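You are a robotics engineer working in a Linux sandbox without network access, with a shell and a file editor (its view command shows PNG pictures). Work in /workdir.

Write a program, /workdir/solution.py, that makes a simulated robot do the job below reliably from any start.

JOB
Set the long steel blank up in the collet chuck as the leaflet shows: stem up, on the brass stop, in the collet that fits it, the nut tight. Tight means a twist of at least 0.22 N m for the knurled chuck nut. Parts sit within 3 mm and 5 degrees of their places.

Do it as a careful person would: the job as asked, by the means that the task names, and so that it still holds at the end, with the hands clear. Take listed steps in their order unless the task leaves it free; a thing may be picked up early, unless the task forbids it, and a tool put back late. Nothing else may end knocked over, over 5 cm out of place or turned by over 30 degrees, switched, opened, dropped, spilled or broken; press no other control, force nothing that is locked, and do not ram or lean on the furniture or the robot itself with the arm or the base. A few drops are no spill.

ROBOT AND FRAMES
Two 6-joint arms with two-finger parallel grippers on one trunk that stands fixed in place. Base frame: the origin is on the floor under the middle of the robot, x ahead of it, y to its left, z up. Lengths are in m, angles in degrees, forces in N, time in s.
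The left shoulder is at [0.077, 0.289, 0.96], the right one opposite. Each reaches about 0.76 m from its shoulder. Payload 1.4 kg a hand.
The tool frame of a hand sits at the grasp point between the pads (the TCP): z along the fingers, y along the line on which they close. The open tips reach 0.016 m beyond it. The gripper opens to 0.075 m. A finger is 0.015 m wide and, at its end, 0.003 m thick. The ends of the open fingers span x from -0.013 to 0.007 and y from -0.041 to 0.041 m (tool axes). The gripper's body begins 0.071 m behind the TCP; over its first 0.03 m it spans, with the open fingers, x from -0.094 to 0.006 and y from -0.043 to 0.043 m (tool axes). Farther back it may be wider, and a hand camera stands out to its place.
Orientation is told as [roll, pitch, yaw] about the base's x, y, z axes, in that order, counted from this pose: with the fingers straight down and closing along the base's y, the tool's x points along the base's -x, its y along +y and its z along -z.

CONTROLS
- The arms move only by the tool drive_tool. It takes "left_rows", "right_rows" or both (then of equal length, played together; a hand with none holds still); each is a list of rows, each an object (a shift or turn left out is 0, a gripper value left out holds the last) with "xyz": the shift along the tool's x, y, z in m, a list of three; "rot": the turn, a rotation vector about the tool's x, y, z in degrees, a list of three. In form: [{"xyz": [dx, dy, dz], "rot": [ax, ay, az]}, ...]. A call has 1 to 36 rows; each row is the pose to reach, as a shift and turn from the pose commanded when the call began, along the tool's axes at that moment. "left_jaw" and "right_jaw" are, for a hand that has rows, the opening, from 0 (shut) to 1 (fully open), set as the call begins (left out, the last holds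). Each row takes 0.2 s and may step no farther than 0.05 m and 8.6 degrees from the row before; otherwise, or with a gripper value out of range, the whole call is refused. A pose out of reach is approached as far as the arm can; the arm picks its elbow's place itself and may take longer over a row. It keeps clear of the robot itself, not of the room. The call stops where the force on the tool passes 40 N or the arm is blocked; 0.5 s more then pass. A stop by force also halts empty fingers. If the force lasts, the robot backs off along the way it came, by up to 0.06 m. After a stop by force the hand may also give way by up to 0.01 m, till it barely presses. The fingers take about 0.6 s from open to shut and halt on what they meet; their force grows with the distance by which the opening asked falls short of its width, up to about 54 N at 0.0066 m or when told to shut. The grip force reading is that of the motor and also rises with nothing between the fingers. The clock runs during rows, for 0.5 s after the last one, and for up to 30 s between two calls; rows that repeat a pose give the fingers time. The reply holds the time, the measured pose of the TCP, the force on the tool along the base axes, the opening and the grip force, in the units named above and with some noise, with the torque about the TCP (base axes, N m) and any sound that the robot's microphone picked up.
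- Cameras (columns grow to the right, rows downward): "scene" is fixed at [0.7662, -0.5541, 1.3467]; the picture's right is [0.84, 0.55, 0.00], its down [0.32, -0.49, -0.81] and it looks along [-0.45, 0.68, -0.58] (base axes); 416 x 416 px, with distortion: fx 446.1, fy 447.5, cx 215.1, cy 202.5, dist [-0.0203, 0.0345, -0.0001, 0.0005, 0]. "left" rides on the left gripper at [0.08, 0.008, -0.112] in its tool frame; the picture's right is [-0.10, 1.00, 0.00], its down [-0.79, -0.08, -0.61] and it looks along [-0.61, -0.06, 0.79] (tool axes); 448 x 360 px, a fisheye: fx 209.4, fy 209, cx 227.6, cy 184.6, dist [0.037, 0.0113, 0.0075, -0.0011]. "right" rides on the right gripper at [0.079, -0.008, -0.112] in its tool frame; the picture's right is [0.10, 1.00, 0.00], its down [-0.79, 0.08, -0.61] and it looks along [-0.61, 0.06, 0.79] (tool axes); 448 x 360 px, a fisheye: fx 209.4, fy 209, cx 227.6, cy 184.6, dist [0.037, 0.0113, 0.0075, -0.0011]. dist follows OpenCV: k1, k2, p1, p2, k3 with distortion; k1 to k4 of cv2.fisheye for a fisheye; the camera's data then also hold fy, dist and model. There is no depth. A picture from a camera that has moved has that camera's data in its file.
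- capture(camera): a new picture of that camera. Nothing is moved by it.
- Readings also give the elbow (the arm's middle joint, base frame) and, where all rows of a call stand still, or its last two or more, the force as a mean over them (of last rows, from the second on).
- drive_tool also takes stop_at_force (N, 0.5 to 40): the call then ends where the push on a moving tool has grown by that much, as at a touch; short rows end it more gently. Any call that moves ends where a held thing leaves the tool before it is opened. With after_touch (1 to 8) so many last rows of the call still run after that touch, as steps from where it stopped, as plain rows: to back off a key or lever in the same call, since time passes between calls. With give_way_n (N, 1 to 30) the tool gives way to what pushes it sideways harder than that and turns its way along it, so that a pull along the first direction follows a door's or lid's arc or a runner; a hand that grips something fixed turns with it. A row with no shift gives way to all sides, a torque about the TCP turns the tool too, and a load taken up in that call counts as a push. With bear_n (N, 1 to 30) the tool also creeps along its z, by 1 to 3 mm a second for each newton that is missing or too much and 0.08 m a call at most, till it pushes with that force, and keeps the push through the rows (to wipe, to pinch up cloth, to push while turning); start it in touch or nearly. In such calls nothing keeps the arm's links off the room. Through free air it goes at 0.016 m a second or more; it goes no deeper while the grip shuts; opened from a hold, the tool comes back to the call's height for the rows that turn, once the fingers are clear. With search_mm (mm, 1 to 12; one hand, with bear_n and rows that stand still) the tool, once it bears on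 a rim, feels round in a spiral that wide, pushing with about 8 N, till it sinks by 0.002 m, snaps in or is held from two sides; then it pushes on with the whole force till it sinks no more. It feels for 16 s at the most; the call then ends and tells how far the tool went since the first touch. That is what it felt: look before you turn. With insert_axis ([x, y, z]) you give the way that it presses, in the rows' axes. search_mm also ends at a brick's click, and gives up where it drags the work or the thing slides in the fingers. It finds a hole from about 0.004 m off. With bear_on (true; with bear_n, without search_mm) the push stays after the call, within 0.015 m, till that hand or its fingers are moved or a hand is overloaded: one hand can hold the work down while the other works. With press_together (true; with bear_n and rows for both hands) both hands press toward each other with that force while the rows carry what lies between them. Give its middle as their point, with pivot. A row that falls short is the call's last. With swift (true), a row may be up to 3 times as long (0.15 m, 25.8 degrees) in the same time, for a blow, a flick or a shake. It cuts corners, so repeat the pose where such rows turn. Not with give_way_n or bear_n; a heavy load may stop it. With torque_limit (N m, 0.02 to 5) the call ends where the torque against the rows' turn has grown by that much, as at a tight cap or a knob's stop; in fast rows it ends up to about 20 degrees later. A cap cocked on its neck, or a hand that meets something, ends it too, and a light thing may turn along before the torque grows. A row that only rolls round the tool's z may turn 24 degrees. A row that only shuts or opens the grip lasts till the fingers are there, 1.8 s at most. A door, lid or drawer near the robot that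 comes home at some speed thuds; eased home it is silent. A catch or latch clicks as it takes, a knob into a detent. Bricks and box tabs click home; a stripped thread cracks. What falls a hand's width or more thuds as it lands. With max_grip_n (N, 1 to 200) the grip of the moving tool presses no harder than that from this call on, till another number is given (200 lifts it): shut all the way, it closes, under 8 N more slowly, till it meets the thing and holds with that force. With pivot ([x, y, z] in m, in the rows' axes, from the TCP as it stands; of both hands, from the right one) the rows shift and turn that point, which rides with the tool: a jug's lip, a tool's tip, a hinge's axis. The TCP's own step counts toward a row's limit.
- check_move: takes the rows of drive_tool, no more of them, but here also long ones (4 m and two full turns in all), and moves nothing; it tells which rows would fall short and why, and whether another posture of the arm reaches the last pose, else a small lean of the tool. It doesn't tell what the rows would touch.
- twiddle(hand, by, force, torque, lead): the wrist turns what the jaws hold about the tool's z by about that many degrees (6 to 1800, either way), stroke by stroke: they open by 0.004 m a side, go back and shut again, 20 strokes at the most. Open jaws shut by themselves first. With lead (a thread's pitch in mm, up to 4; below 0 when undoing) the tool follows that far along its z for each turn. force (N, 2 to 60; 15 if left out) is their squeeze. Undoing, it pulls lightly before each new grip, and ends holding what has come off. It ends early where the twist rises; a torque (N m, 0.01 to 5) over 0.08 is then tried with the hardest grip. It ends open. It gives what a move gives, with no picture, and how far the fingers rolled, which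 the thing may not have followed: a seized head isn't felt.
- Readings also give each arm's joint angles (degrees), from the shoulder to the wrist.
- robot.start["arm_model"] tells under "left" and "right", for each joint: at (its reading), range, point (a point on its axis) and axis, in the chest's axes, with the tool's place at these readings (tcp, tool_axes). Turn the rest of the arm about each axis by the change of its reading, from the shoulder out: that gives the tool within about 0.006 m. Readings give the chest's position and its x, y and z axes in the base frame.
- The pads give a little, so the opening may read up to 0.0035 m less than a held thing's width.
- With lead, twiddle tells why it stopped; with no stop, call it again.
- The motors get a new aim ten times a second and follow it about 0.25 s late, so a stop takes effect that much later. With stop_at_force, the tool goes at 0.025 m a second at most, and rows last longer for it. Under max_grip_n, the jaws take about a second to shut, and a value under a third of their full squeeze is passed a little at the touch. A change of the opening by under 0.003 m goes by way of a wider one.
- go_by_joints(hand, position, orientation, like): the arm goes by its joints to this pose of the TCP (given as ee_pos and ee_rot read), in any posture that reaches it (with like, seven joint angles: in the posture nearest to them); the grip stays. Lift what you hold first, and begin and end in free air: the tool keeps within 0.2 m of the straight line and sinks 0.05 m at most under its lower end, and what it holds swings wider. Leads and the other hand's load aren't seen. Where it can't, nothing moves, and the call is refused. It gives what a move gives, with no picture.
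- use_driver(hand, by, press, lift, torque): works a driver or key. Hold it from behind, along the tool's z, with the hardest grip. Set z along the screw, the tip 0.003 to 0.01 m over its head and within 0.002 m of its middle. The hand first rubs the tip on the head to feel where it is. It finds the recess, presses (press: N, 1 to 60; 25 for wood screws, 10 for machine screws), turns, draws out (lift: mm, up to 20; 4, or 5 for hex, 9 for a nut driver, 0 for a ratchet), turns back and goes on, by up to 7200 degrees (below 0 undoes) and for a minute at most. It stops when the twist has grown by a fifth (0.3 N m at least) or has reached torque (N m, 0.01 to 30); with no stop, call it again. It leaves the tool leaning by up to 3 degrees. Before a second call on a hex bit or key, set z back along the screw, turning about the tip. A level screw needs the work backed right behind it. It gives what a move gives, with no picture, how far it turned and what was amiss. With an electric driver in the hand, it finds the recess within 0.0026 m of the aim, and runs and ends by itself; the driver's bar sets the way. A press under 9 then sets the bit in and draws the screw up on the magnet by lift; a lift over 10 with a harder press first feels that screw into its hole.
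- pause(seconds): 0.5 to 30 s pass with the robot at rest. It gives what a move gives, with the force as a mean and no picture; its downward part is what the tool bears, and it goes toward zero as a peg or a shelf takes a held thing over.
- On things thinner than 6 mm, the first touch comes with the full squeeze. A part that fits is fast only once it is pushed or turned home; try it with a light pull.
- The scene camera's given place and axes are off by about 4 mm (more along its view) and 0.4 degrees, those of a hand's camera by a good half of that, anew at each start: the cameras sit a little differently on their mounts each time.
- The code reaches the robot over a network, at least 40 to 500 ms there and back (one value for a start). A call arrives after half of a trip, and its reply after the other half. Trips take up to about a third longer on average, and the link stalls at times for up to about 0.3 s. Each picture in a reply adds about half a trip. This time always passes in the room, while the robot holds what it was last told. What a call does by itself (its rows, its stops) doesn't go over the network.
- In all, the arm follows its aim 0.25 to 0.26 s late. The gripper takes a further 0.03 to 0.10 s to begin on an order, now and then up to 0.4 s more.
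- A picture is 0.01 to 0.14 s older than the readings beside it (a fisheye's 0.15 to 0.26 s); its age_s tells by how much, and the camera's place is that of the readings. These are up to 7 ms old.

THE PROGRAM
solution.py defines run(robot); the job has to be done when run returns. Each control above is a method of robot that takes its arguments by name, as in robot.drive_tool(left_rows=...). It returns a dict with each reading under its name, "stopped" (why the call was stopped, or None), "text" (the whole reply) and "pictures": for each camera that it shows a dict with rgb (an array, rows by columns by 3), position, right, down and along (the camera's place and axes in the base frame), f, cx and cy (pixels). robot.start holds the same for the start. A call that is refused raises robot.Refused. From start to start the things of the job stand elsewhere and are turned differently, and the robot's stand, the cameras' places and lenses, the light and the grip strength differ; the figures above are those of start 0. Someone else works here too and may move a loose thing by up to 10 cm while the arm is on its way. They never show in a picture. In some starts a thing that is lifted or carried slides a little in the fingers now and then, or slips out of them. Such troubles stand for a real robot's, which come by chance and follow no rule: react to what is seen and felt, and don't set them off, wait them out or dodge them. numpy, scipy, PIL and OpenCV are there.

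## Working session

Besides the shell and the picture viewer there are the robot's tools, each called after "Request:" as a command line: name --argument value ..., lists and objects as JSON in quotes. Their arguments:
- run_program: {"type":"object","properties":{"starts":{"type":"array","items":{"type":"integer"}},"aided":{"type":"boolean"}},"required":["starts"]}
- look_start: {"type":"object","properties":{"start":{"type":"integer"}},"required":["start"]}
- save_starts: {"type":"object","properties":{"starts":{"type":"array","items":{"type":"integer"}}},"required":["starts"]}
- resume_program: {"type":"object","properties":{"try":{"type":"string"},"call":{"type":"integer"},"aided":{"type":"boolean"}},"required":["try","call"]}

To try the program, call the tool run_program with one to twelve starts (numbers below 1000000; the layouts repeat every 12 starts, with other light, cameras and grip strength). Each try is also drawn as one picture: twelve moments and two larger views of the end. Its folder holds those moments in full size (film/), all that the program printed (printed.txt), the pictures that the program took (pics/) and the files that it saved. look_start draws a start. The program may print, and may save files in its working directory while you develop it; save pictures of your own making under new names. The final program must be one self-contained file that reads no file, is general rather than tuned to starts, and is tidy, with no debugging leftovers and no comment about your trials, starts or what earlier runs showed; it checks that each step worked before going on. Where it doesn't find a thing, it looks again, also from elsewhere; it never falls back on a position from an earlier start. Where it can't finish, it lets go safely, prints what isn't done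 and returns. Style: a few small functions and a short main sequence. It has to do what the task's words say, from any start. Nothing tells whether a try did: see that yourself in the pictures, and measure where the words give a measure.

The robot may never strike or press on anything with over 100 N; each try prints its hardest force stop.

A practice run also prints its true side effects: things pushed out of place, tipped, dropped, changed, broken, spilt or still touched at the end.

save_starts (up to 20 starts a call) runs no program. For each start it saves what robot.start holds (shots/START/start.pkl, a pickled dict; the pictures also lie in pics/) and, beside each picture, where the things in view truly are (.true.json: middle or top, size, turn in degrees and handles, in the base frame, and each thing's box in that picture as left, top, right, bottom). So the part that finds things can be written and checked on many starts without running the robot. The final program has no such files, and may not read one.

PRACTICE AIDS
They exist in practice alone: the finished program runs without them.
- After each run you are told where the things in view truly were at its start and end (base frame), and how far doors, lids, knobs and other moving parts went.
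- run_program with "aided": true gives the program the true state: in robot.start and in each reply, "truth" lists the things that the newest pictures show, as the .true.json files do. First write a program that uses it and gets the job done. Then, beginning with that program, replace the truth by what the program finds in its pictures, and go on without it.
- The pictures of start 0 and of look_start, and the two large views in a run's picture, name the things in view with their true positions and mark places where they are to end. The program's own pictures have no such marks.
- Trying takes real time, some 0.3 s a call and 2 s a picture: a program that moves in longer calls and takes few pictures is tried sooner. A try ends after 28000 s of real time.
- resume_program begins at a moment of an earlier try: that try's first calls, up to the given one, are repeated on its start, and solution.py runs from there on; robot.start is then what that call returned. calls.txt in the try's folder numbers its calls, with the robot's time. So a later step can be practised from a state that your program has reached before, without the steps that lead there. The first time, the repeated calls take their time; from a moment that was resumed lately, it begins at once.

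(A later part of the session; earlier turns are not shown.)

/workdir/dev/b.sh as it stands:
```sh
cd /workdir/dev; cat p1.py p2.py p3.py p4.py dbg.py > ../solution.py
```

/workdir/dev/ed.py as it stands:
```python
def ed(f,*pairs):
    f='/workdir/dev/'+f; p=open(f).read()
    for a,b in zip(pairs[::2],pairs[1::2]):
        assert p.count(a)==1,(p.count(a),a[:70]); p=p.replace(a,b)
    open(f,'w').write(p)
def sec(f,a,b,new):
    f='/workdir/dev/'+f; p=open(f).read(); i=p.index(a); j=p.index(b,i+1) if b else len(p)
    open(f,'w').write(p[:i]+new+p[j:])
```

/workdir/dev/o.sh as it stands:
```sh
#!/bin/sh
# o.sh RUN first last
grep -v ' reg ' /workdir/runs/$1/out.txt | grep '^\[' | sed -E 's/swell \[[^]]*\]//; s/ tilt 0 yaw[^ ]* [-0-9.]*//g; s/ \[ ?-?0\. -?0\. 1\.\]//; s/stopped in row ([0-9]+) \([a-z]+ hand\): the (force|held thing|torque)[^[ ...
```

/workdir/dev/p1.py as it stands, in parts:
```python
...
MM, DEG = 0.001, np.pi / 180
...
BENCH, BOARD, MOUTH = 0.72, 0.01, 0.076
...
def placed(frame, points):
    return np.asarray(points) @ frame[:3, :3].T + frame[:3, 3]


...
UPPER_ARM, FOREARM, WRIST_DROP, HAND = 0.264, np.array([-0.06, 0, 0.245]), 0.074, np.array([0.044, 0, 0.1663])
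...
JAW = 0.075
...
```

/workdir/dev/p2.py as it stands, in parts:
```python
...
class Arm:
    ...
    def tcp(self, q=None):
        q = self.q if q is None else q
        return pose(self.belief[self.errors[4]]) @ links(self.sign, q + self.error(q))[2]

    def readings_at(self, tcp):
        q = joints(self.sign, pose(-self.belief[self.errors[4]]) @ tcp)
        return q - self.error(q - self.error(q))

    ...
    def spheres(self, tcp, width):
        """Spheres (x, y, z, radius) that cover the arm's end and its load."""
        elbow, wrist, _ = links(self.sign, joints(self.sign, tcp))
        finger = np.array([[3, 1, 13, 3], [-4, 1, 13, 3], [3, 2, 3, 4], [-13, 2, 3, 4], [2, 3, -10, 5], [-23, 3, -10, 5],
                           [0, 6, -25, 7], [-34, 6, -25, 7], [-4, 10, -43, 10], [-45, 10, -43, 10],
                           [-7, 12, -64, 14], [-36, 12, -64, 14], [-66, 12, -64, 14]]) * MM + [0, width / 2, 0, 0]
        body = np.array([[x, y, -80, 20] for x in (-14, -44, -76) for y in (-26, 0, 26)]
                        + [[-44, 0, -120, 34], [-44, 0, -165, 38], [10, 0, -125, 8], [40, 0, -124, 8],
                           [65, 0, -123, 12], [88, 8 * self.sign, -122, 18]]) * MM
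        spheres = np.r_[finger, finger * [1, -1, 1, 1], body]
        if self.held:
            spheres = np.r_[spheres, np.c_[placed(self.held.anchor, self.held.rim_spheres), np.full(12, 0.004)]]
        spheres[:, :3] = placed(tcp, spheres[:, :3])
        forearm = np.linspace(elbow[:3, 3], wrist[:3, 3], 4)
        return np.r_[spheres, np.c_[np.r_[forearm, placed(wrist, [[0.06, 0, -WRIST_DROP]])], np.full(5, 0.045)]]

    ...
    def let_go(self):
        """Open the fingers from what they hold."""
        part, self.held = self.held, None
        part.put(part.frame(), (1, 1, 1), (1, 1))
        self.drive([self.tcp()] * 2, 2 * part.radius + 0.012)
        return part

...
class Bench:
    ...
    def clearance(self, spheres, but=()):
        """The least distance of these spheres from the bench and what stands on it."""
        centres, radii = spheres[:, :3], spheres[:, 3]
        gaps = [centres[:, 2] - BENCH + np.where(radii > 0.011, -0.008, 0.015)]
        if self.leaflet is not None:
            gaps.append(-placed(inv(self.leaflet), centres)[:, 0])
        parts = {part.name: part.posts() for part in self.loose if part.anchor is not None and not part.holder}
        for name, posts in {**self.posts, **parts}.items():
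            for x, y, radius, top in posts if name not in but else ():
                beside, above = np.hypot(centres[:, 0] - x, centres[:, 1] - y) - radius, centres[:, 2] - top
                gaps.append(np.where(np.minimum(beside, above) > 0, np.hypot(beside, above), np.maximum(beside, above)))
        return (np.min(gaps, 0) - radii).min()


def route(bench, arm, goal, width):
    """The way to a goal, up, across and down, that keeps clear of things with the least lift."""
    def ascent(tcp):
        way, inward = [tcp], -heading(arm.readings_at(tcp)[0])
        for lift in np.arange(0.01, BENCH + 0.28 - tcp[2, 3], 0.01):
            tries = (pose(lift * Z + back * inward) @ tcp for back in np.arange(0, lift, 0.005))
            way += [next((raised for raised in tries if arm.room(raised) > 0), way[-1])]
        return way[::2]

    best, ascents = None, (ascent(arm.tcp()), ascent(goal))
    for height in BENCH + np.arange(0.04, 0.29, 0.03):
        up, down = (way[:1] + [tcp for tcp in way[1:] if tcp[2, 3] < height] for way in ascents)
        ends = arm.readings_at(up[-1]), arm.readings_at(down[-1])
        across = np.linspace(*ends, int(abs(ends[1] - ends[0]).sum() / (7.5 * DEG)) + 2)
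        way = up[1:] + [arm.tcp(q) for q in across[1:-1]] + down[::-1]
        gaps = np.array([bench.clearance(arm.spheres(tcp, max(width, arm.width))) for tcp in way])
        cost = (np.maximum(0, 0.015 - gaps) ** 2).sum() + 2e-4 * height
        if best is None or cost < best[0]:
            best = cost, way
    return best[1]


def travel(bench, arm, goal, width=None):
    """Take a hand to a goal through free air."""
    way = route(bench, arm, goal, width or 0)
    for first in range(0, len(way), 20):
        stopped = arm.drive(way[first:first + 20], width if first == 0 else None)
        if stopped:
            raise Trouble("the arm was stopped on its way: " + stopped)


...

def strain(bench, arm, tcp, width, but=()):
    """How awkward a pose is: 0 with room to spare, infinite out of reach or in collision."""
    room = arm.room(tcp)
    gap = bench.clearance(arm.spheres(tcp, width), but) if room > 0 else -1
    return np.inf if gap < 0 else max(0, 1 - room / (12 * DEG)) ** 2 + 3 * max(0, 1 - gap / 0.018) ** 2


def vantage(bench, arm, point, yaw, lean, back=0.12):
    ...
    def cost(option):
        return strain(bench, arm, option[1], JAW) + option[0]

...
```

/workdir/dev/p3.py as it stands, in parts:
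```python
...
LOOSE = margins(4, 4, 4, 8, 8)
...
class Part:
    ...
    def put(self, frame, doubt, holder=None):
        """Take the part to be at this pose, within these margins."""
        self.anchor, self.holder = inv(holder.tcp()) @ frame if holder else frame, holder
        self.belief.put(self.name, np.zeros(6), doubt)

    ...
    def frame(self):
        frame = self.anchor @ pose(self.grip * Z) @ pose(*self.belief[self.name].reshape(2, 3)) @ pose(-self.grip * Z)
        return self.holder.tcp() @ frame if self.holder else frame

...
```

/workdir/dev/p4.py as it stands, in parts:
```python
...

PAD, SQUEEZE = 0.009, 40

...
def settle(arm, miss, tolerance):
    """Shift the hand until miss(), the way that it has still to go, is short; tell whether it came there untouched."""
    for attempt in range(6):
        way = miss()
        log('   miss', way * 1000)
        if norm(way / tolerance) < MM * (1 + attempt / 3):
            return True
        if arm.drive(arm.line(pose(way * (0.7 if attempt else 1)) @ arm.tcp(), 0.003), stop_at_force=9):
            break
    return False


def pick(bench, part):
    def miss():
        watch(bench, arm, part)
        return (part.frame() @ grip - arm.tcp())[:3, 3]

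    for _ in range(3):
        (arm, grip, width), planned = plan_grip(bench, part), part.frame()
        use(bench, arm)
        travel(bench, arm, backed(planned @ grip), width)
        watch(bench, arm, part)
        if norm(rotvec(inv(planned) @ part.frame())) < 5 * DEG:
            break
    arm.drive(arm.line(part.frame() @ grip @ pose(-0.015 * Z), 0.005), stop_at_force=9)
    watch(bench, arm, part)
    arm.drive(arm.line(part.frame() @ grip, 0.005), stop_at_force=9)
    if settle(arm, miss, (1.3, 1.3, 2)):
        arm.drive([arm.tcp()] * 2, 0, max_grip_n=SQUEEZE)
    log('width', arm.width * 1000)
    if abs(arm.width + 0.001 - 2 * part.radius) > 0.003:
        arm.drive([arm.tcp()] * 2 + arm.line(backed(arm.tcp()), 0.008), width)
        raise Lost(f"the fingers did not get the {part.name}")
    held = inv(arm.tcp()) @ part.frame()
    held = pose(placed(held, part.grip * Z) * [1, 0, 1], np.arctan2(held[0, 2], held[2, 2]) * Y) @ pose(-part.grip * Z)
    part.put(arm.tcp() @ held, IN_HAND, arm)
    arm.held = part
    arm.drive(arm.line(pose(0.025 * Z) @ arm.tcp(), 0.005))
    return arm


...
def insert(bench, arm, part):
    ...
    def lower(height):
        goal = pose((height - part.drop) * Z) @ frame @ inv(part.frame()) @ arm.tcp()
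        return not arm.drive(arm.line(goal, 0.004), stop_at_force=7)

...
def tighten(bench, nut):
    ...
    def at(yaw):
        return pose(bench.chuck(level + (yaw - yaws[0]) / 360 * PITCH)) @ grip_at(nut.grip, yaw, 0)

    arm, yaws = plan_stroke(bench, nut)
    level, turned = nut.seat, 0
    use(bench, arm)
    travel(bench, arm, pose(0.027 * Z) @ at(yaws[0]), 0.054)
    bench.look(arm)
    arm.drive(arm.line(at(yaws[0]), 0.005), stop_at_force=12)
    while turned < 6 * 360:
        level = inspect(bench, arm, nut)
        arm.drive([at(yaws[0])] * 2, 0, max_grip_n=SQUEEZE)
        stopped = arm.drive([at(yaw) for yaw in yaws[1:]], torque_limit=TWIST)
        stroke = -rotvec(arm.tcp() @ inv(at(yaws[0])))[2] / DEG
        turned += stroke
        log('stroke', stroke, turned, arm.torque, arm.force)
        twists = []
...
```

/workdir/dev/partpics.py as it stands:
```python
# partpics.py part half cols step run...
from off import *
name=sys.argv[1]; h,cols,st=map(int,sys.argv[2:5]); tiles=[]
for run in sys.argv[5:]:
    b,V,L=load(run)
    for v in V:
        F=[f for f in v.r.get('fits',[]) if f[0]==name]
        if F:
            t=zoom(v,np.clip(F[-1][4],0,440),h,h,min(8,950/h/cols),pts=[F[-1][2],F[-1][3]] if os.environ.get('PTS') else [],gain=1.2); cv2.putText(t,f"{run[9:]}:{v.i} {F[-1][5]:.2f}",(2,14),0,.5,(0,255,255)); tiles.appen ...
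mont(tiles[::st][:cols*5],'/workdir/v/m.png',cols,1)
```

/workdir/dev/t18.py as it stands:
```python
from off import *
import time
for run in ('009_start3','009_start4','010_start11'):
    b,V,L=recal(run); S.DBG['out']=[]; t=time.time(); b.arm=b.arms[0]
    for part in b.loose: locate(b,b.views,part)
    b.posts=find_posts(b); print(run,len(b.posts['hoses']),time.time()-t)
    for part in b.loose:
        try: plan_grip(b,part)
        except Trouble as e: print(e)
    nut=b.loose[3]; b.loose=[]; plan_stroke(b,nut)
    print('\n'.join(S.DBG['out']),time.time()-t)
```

View /workdir/v/m.png

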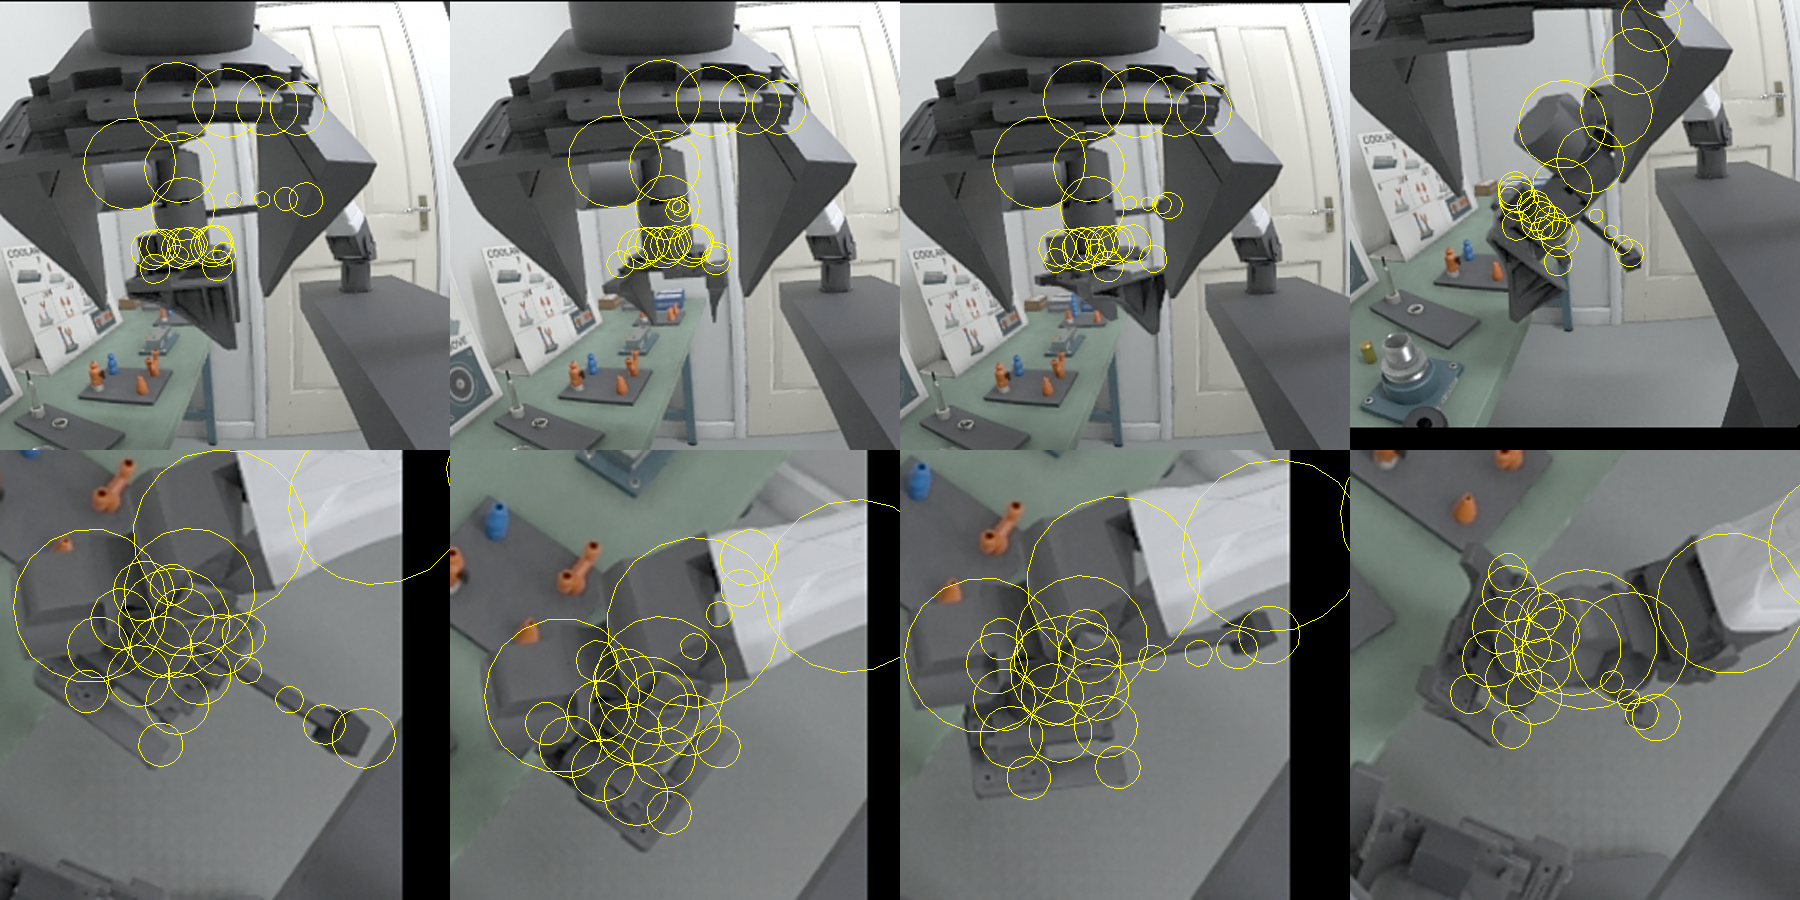

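```bash
cd /workdir/dev && python - <<'E'
from ed import *
ed('p2.py','''[-7, 12, -64, 14], [-36, 12, -64, 14], [-66, 12, -64, 14]]) * MM + [0, width / 2, 0, 0]''',
'''[-7, 13, -64, 15], [-33, 13, -64, 15], [-59, 13, -64, 15], [-84, 13, -64, 15]]) * MM
        finger[:, 1] += width / 2''',
'''[[-44, 0, -120, 34], [-44, 0, -165, 38], [10, 0, -125, 8], [40, 0, -124, 8],
                           [65, 0, -123, 12], [88, 8 * self.sign, -122, 18]]) * MM''',
'''[[x, 4 * self.sign, -120, 12] for x in (5, 25, 45, 65)]
                        + [[-44, 0, -120, 34], [-44, 0, -165, 38], [87, 8 * self.sign, -121, 20]]) * MM''',
"placed(wrist, [[0.06, 0, -WRIST_DROP]])], np.full(5, 0.045)","placed(wrist, [[0.065, 0, -WRIST_DROP]])], np.full(5, 0.05)",
"part.put(part.frame(), (1, 1, 1), (1, 1))","part.put(part.frame(), LOOSE)",
"gaps.append(-placed(inv(self.leaflet), centres)[:, 0])","gaps.append(-placed(inv(self.leaflet), centres)[:, 0] - 0.008 * (radii > 0.011))")
sec('p2.py','    best, ascents = None','def travel','''    options, ascents = [], (ascent(arm.tcp()), ascent(goal))
    for height, fold in [(height, 0) for height in np.arange(0.04, 0.29, 0.04)] + [(0.12, 20), (0.2, 20)]:
        up, down = (way[:1] + [tcp for tcp in way[1:] if tcp[2, 3] < BENCH + height] for way in ascents)
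        ends = arm.readings_at(up[-1]), arm.readings_at(down[-1])
        count = int((abs(ends[1] - ends[0]).sum() / DEG + 3 * fold) / 7.5) + 2
        across = np.linspace(*ends, count) + np.outer(np.sin(np.linspace(0, np.pi, count)), [0, -fold, fold, 0, 0, 0]) * DEG
        way = up[1:] + [arm.tcp(q) for q in across[1:-1]] + down[::-1]
        gaps = np.array([bench.clearance(arm.spheres(tcp, max(width, arm.width))) for tcp in way])
        options.append(((np.maximum(0, 1 - gaps / 0.04) ** 4).sum() + height / 5 + fold / 400, way))
    return min(options, key=lambda option: option[0])[1]


''')
ed('p2.py','def strain(bench, arm, tcp, width, but=()):','def strain(bench, arm, tcp, width, but=(), roomy=0.02):','1 - gap / 0.018','1 - gap / roomy',
'strain(bench, arm, option[1], JAW)','strain(bench, arm, option[1], JAW, roomy=0.06)')
p=open('p4.py').read().replace("0.005), stop_at_force=9)","0.005), stop_at_force=BUMP)").replace("0.003), stop_at_force=9)","0.003), stop_at_force=BUMP)").replace("PAD, SQUEEZE = 0.009, 40","PAD, SQUEEZE, BUMP = 0.009, 40, 22").replace("stop_at_force=12","stop_at_force=BUMP").replace("stop_at_force=7","stop_at_force=9 + 4 * attempt")
open('p4.py','w').write(p)
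E
cd ..; sh dev/b.sh; OMP_NUM_THREADS=1 python dev/t18.py | grep plan
```

```text
[1] plan stop right 50 [5.3 0.96] [22.91 82.29 33.91 12.82 -2.27 -1.86]
[1] plan collet left 0 [0.08 0. ] [-23.79 47. 90. 42.11 -1.3 4.02]
[1] plan blank left 35 [2.33 0. ] [-31.14 67.56 45.89 30.4 -0.92 1.39]
[1] plan nut left 0 [0.23 0.16] [-29.46 74.38 39. 65.4 -0.98 -40.31]
[1] stroke plan left 1.945829505147831 [390 246] 8.817927122116089
[1] plan stop left 20 [1.33 0. ] [-21.41 69.76 47.42 44.57 1.32 -0.35]
[1] plan collet left 15 [1. 0.] [-13.34 68.71 47.3 51.54 1.29 1.64]
[1] plan blank left 45 [3. 0.] [-30.16 70.63 45.33 21.36 0.66 -1.21]
[1] plan nut left 5 [0.38 0.02] [-16.41 37.78 110.92 14.83 -5.28 -14.23]
[1] stroke plan left 1.9677547058697196 [414 270] 8.098822116851807
[1] plan stop left 5 [2.5 2.17] [-24.28 54.02 77.45 44.44 -6.04 -63.95]
[1] plan collet left 10 [0.67 0. ] [-15.71 69.52 45.06 53.88 -2.55 -2.45]
[1] plan blank right 40 [3.67 0. ] [21. 65.76 51.72 22.51 -0.73 -0.7 ]
[1] plan nut left 30 [2.02 0.02] [-24.26 71.17 48.62 29.05 -9.36 -11.87]
[1] stroke plan left 1.948307847729298 [402 258] 7.82050895690918
```

Request:
run_program --starts '[0,3,4,9]' --aided true

```text
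start 0: the program ran to its end; ended at 324 s after 161 calls; force stops 0; side effects: cc blank is still touched; cc blank does not stay where it was left; picture: runs/019_start0/film.png
truly, at the start (base frame, m): depth stop middle [0.583, -0.093, 0.735], turned 144.0 degrees; red-ringed collet middle [0.455, 0.123, 0.738], turned -141.0 degrees; long steel blank middle [0.579, -0.004, 0.772], turned -38.0 degrees; knurled chuck nut middle [0.489, 0.046, 0.733], turned 11.0 degrees; yellow-ringed collet middle [0.277, 0.117, 0.748], turned -45.0 degrees; blue-ringed collet middle [0.364, 0.204, 0.748], turned -45.0 degrees; collet board middle [0.32, 0.16, 0.729], turned -45.0 degrees; collet chuck leaflet middle [0.606, 0.169, 0.867], turned -42.0 degrees; chuck parts board middle [0.538, -0.055, 0.732], turned -38.0 degrees; round nozzle middle [0.574, -0.185, 0.746], turned -45.0 degrees; coolant valve fitting middle [0.634, -0.125, 0.759], turned -45.0 degrees; two-way branch middle [0.625, -0.236, 0.752], turned -45.0 degrees; hose board middle [0.631, -0.179, 0.73], turned -45.0 degrees
truly, at the end (base frame, m): red-ringed collet middle [0.395, 0.008, 0.788], turned -165.0 degrees; long steel blank middle [0.423, 0.004, 0.845], turned -13.0 degrees; knurled chuck nut middle [0.489, 0.046, 0.733], turned 11.0 degrees; chuck parts board middle [0.538, -0.055, 0.732], turned -38.0 degrees; yellow-ringed collet middle [0.277, 0.117, 0.748], turned -45.0 degrees; collet board middle [0.32, 0.16, 0.729], turned -45.0 degrees; blue-ringed collet middle [0.364, 0.204, 0.748], turned -45.0 degrees; collet chuck leaflet middle [0.606, 0.169, 0.867], turned -42.0 degrees; round nozzle middle [0.574, -0.185, 0.746], turned -45.0 degrees; coolant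 valve fitting middle [0.634, -0.125, 0.759], turned -45.0 degrees; hose board middle [0.631, -0.179, 0.73], turned -45.0 degrees; two-way branch middle [0.625, -0.236, 0.752], turned -45.0 degrees; short hose piece middle [0.689, -0.173, 0.751], turned -45.0 degrees
CRASH Trouble('the blank does not go in')

start 3: the program ran to its end; ended at 299 s after 174 calls; force stops 1, the hardest at 48 N; side effects: cc blank is still touched; cc blank does not stay where it was left; picture: runs/019_start3/film.png
truly, at the start (base frame, m): depth stop middle [0.69, -0.039, 0.735], turned 109.0 degrees; red-ringed collet middle [0.408, 0.145, 0.738], turned -157.0 degrees; long steel blank middle [0.593, -0.019, 0.772], turned -45.0 degrees; knurled chuck nut middle [0.503, 0.086, 0.733], turned 49.0 degrees; blue-ringed collet middle [0.364, 0.204, 0.748], turned -45.0 degrees; yellow-ringed collet middle [0.277, 0.117, 0.748], turned -45.0 degrees; collet board middle [0.32, 0.16, 0.729], turned -45.0 degrees; collet chuck leaflet middle [0.608, 0.178, 0.867], turned -47.0 degrees; chuck parts board middle [0.547, -0.066, 0.732], turned -45.0 degrees
truly, at the end (base frame, m): red-ringed collet middle [0.396, 0.009, 0.788], turned -170.0 degrees; long steel blank middle [0.4, 0.008, 0.827], turned -16.0 degrees; knurled chuck nut middle [0.503, 0.086, 0.733], turned 49.0 degrees; yellow-ringed collet middle [0.277, 0.117, 0.748], turned -45.0 degrees; collet board middle [0.32, 0.16, 0.729], turned -45.0 degrees; chuck parts board middle [0.546, -0.066, 0.732], turned -45.0 degrees; blue-ringed collet middle [0.364, 0.204, 0.748], turned -45.0 degrees; collet chuck leaflet middle [0.608, 0.178, 0.867], turned -47.0 degrees; round nozzle middle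 [0.574, -0.185, 0.746], turned -45.0 degrees; coolant valve fitting middle [0.634, -0.125, 0.759], turned -45.0 degrees; hose board middle [0.631, -0.179, 0.73], turned -45.0 degrees; two-way branch middle [0.625, -0.236, 0.752], turned -45.0 degrees; short hose piece middle [0.689, -0.173, 0.751], turned -45.0 degrees
CRASH Trouble('the blank does not go in')

start 4: the program ran to its end; ended at 334 s after 209 calls; force stops 0; side effects: none; picture: runs/019_start4/film.png
truly, at the start (base frame, m): depth stop middle [0.571, 0.103, 0.735], turned 8.0 degrees; red-ringed collet middle [0.568, 0.183, 0.738], turned 120.0 degrees; long steel blank middle [0.624, -0.027, 0.772], turned -106.0 degrees; knurled chuck nut middle [0.433, 0.183, 0.738], turned 116.0 degrees; round nozzle middle [0.475, -0.137, 0.746], turned -90.0 degrees; two-way branch middle [0.475, -0.209, 0.752], turned -90.0 degrees; hose board middle [0.52, -0.173, 0.73], turned -90.0 degrees; coolant valve fitting middle [0.56, -0.137, 0.759], turned -90.0 degrees; chuck parts board middle [0.561, -0.009, 0.732], turned -106.0 degrees; short hose piece middle [0.565, -0.209, 0.751], turned -90.0 degrees; yellow-ringed collet middle [0.478, 0.287, 0.748], turned -90.0 degrees
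truly, at the end (base frame, m): long steel blank middle [0.486, 0.127, 0.812], turned -76.0 degrees; knurled chuck nut middle [0.486, 0.127, 0.797], turned 112.0 degrees; yellow-ringed collet middle [0.478, 0.287, 0.748], turned -90.0 degrees; chuck parts board middle [0.561, -0.009, 0.732], turned -106.0 degrees; collet board middle [0.54, 0.287, 0.729], turned -90.0 degrees; blue-ringed collet middle [0.602, 0.287, 0.748], turned -90.0 degrees; collet chuck leaflet middle [0.764, 0.122, 0.867], turned -87.0 degrees; round nozzle middle [0.475, -0.137, 0.746], turned -90.0 degrees; coolant valve fitting middle [0.56, -0.137, 0.759], turned -90.0 degrees; hose board middle [0.52, -0.173, 0.73], turned -90.0 degrees; two-way branch middle [0.475, -0.209, 0.752], turned -90.0 degrees; short hose piece middle [0.565, -0.209, 0.751], turned -90.0 degrees
CRASH Refused('row 1 steps farther than a row can; nothing moved')

start 9: the program ran to its end; ended at 219 s after 141 calls; force stops 0; side effects: cc blank is still touched; picture: runs/019_start9/film.png
truly, at the start (base frame, m): depth stop middle [0.494, 0.047, 0.735], turned -75.0 degrees; red-ringed collet middle [0.395, 0.13, 0.738], turned 58.0 degrees; long steel blank middle [0.587, 0.038, 0.772], turned -43.0 degrees; knurled chuck nut middle [0.685, -0.032, 0.733], turned 93.0 degrees; yellow-ringed collet middle [0.277, 0.117, 0.748], turned -45.0 degrees; blue-ringed collet middle [0.364, 0.204, 0.748], turned -45.0 degrees; collet board middle [0.32, 0.16, 0.729], turned -45.0 degrees; collet chuck leaflet middle [0.598, 0.213, 0.867], turned -44.0 degrees; round nozzle middle [0.574, -0.185, 0.746], turned -45.0 degrees; chuck parts board middle [0.542, -0.01, 0.732], turned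 -43.0 degrees; coolant valve fitting middle [0.634, -0.125, 0.759], turned -45.0 degrees; two-way branch middle [0.625, -0.236, 0.752], turned -45.0 degrees; hose board middle [0.631, -0.179, 0.73], turned -45.0 degrees; short hose piece middle [0.689, -0.173, 0.751], turned -45.0 degrees
truly, at the end (base frame, m): red-ringed collet middle [0.395, 0.009, 0.788], turned -5.0 degrees; long steel blank middle [0.424, 0.006, 0.844], turned -16.0 degrees; knurled chuck nut middle [0.685, -0.032, 0.733], turned 93.0 degrees; chuck parts board middle [0.542, -0.01, 0.732], turned -43.0 degrees; yellow-ringed collet middle [0.277, 0.117, 0.748], turned -45.0 degrees; collet board middle [0.32, 0.16, 0.729], turned -45.0 degrees; blue-ringed collet middle [0.364, 0.204, 0.748], turned -45.0 degrees; collet chuck leaflet middle [0.598, 0.213, 0.867], turned -44.0 degrees; coolant valve fitting middle [0.634, -0.125, 0.759], turned -45.0 degrees; round nozzle middle [0.574, -0.185, 0.746], turned -45.0 degrees; hose board middle [0.631, -0.179, 0.73], turned -45.0 degrees; two-way branch middle [0.625, -0.236, 0.752], turned -45.0 degrees; short hose piece middle [0.689, -0.173, 0.751], turned -45.0 degrees
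CRASH Trouble('the blank does not go in')
```

```bash
cd /workdir; dev/o.sh 019_start9 32 112 | grep 'held\|SLID\|insert\|plan\|conform blank\|fit blank' | sed 's/ blank:\[.*//'; PTS=1 python dev/partpics.py blank 85 6 1 019_start9; python - <<'E'
import cv2; im=cv2.imread('/workdir/v/m.png'); cv2.imwrite('/workdir/v/m.png',im[:634])
E
```

```text
[50] held stop err [-1.5 0.3 -1.1] tilt 1.0 0 foot [ 0.8 -0.5 97.9]
[53] held stop err [-1.3 0.2 -1.5] tilt 0.1 1 foot [-0.2 -0.5 82.5]
[54] insert False [-0.12 -0.55 65.19] [-0.4 -0.1 -0.2]
[58] plan collet left 0 [0.21 0. ] [-26.17 48.13 88.5 45.4 -1.49 2.63]
[76] held collet err [-0.5 1.2 0. ] tilt 0.7 1 foot [-1.5 1.7 95. ]
[79] held collet err [-0.7 0.3 -0.6] tilt 0.2 1 foot [-0.7 -0.4 81.4]
[80] insert False [-0.08 0.35 55.83] [-1.4 1.5 -0.8]
[84] plan blank left 30 [2. 0.] [-24.99 64.09 51.94 34.67 -4.1 2.14]
[87] fit blank 0.55 mid [589.8 40.5 772.3] d [-8.4 0. -0.2 -0.6 -0.9] 
[87] conform blank 0.5 [-8.4 0. -0.2 -0.6 -0.9]
[90] fit blank 0.64 mid [590.6 41.2 772.1] d [-7.6 0.6 -0.4 -0.3 -0.6] 
[90] conform blank 0.3 [-7.6 0.6 -0.4 -0.3 -0.6]
[93] fit blank 0.62 mid [591.1 41. 771.8] d [-7. 0.4 -0.7 -0.2 -0.5] 
[93] conform blank 0.5 [-7. 0.4 -0.7 -0.2 -0.5]
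[96] fit blank 0.62 mid [591.3 41.1 772.2] d [-6.8 0.5 -0.3 -0.2 -0.4] 
[96] conform blank 0.2 [-6.8 0.5 -0.3 -0.2 -0.4]
[99] fit blank 0.61 mid [591.3 41.1 771.8] d [-6.8 0.4 -0.7 -0.1 -0.4] 
[99] conform blank 0.5 [-6.8 0.4 -0.7 -0.1 -0.4]
[105] fit blank 0.48 mid [400.5 11.5 869. ] d [-0.1 0.2 -0.5 0.1 5.8] 
[105] conform blank 8.4 [-0.1 0.2 -0.5 0.1 5.8]
[105] held blank err [-4.4 0.9 -0.9] tilt 2.3 0 foot [ -3. 1.2 106.6]
[108] fit blank 0.61 mid [399.3 10. 853.5] d [-1.3 0.3 -0.5 0.3 10.4] 
[108] conform blank 31.4 [-1.3 0.3 -0.5 0.3 10.4]
[108] SLID
[108] held blank err [-6.7 1.4 -1.5] tilt 8.3 2 foot [-8.8 0.2 91.4]
[111] fit blank 0.57 mid [408.9 7.9 854.5] d [ 0.6 -0. 0.2 0.2 -1.8] 
[111] conform blank 1.3 [ 0.6 -0. 0.2 0.2 -1.8]
[111] held blank err [-5.5 1.2 -1.3] tilt 7.0 2 foot [ 1.3 -1.9 92.5]
```

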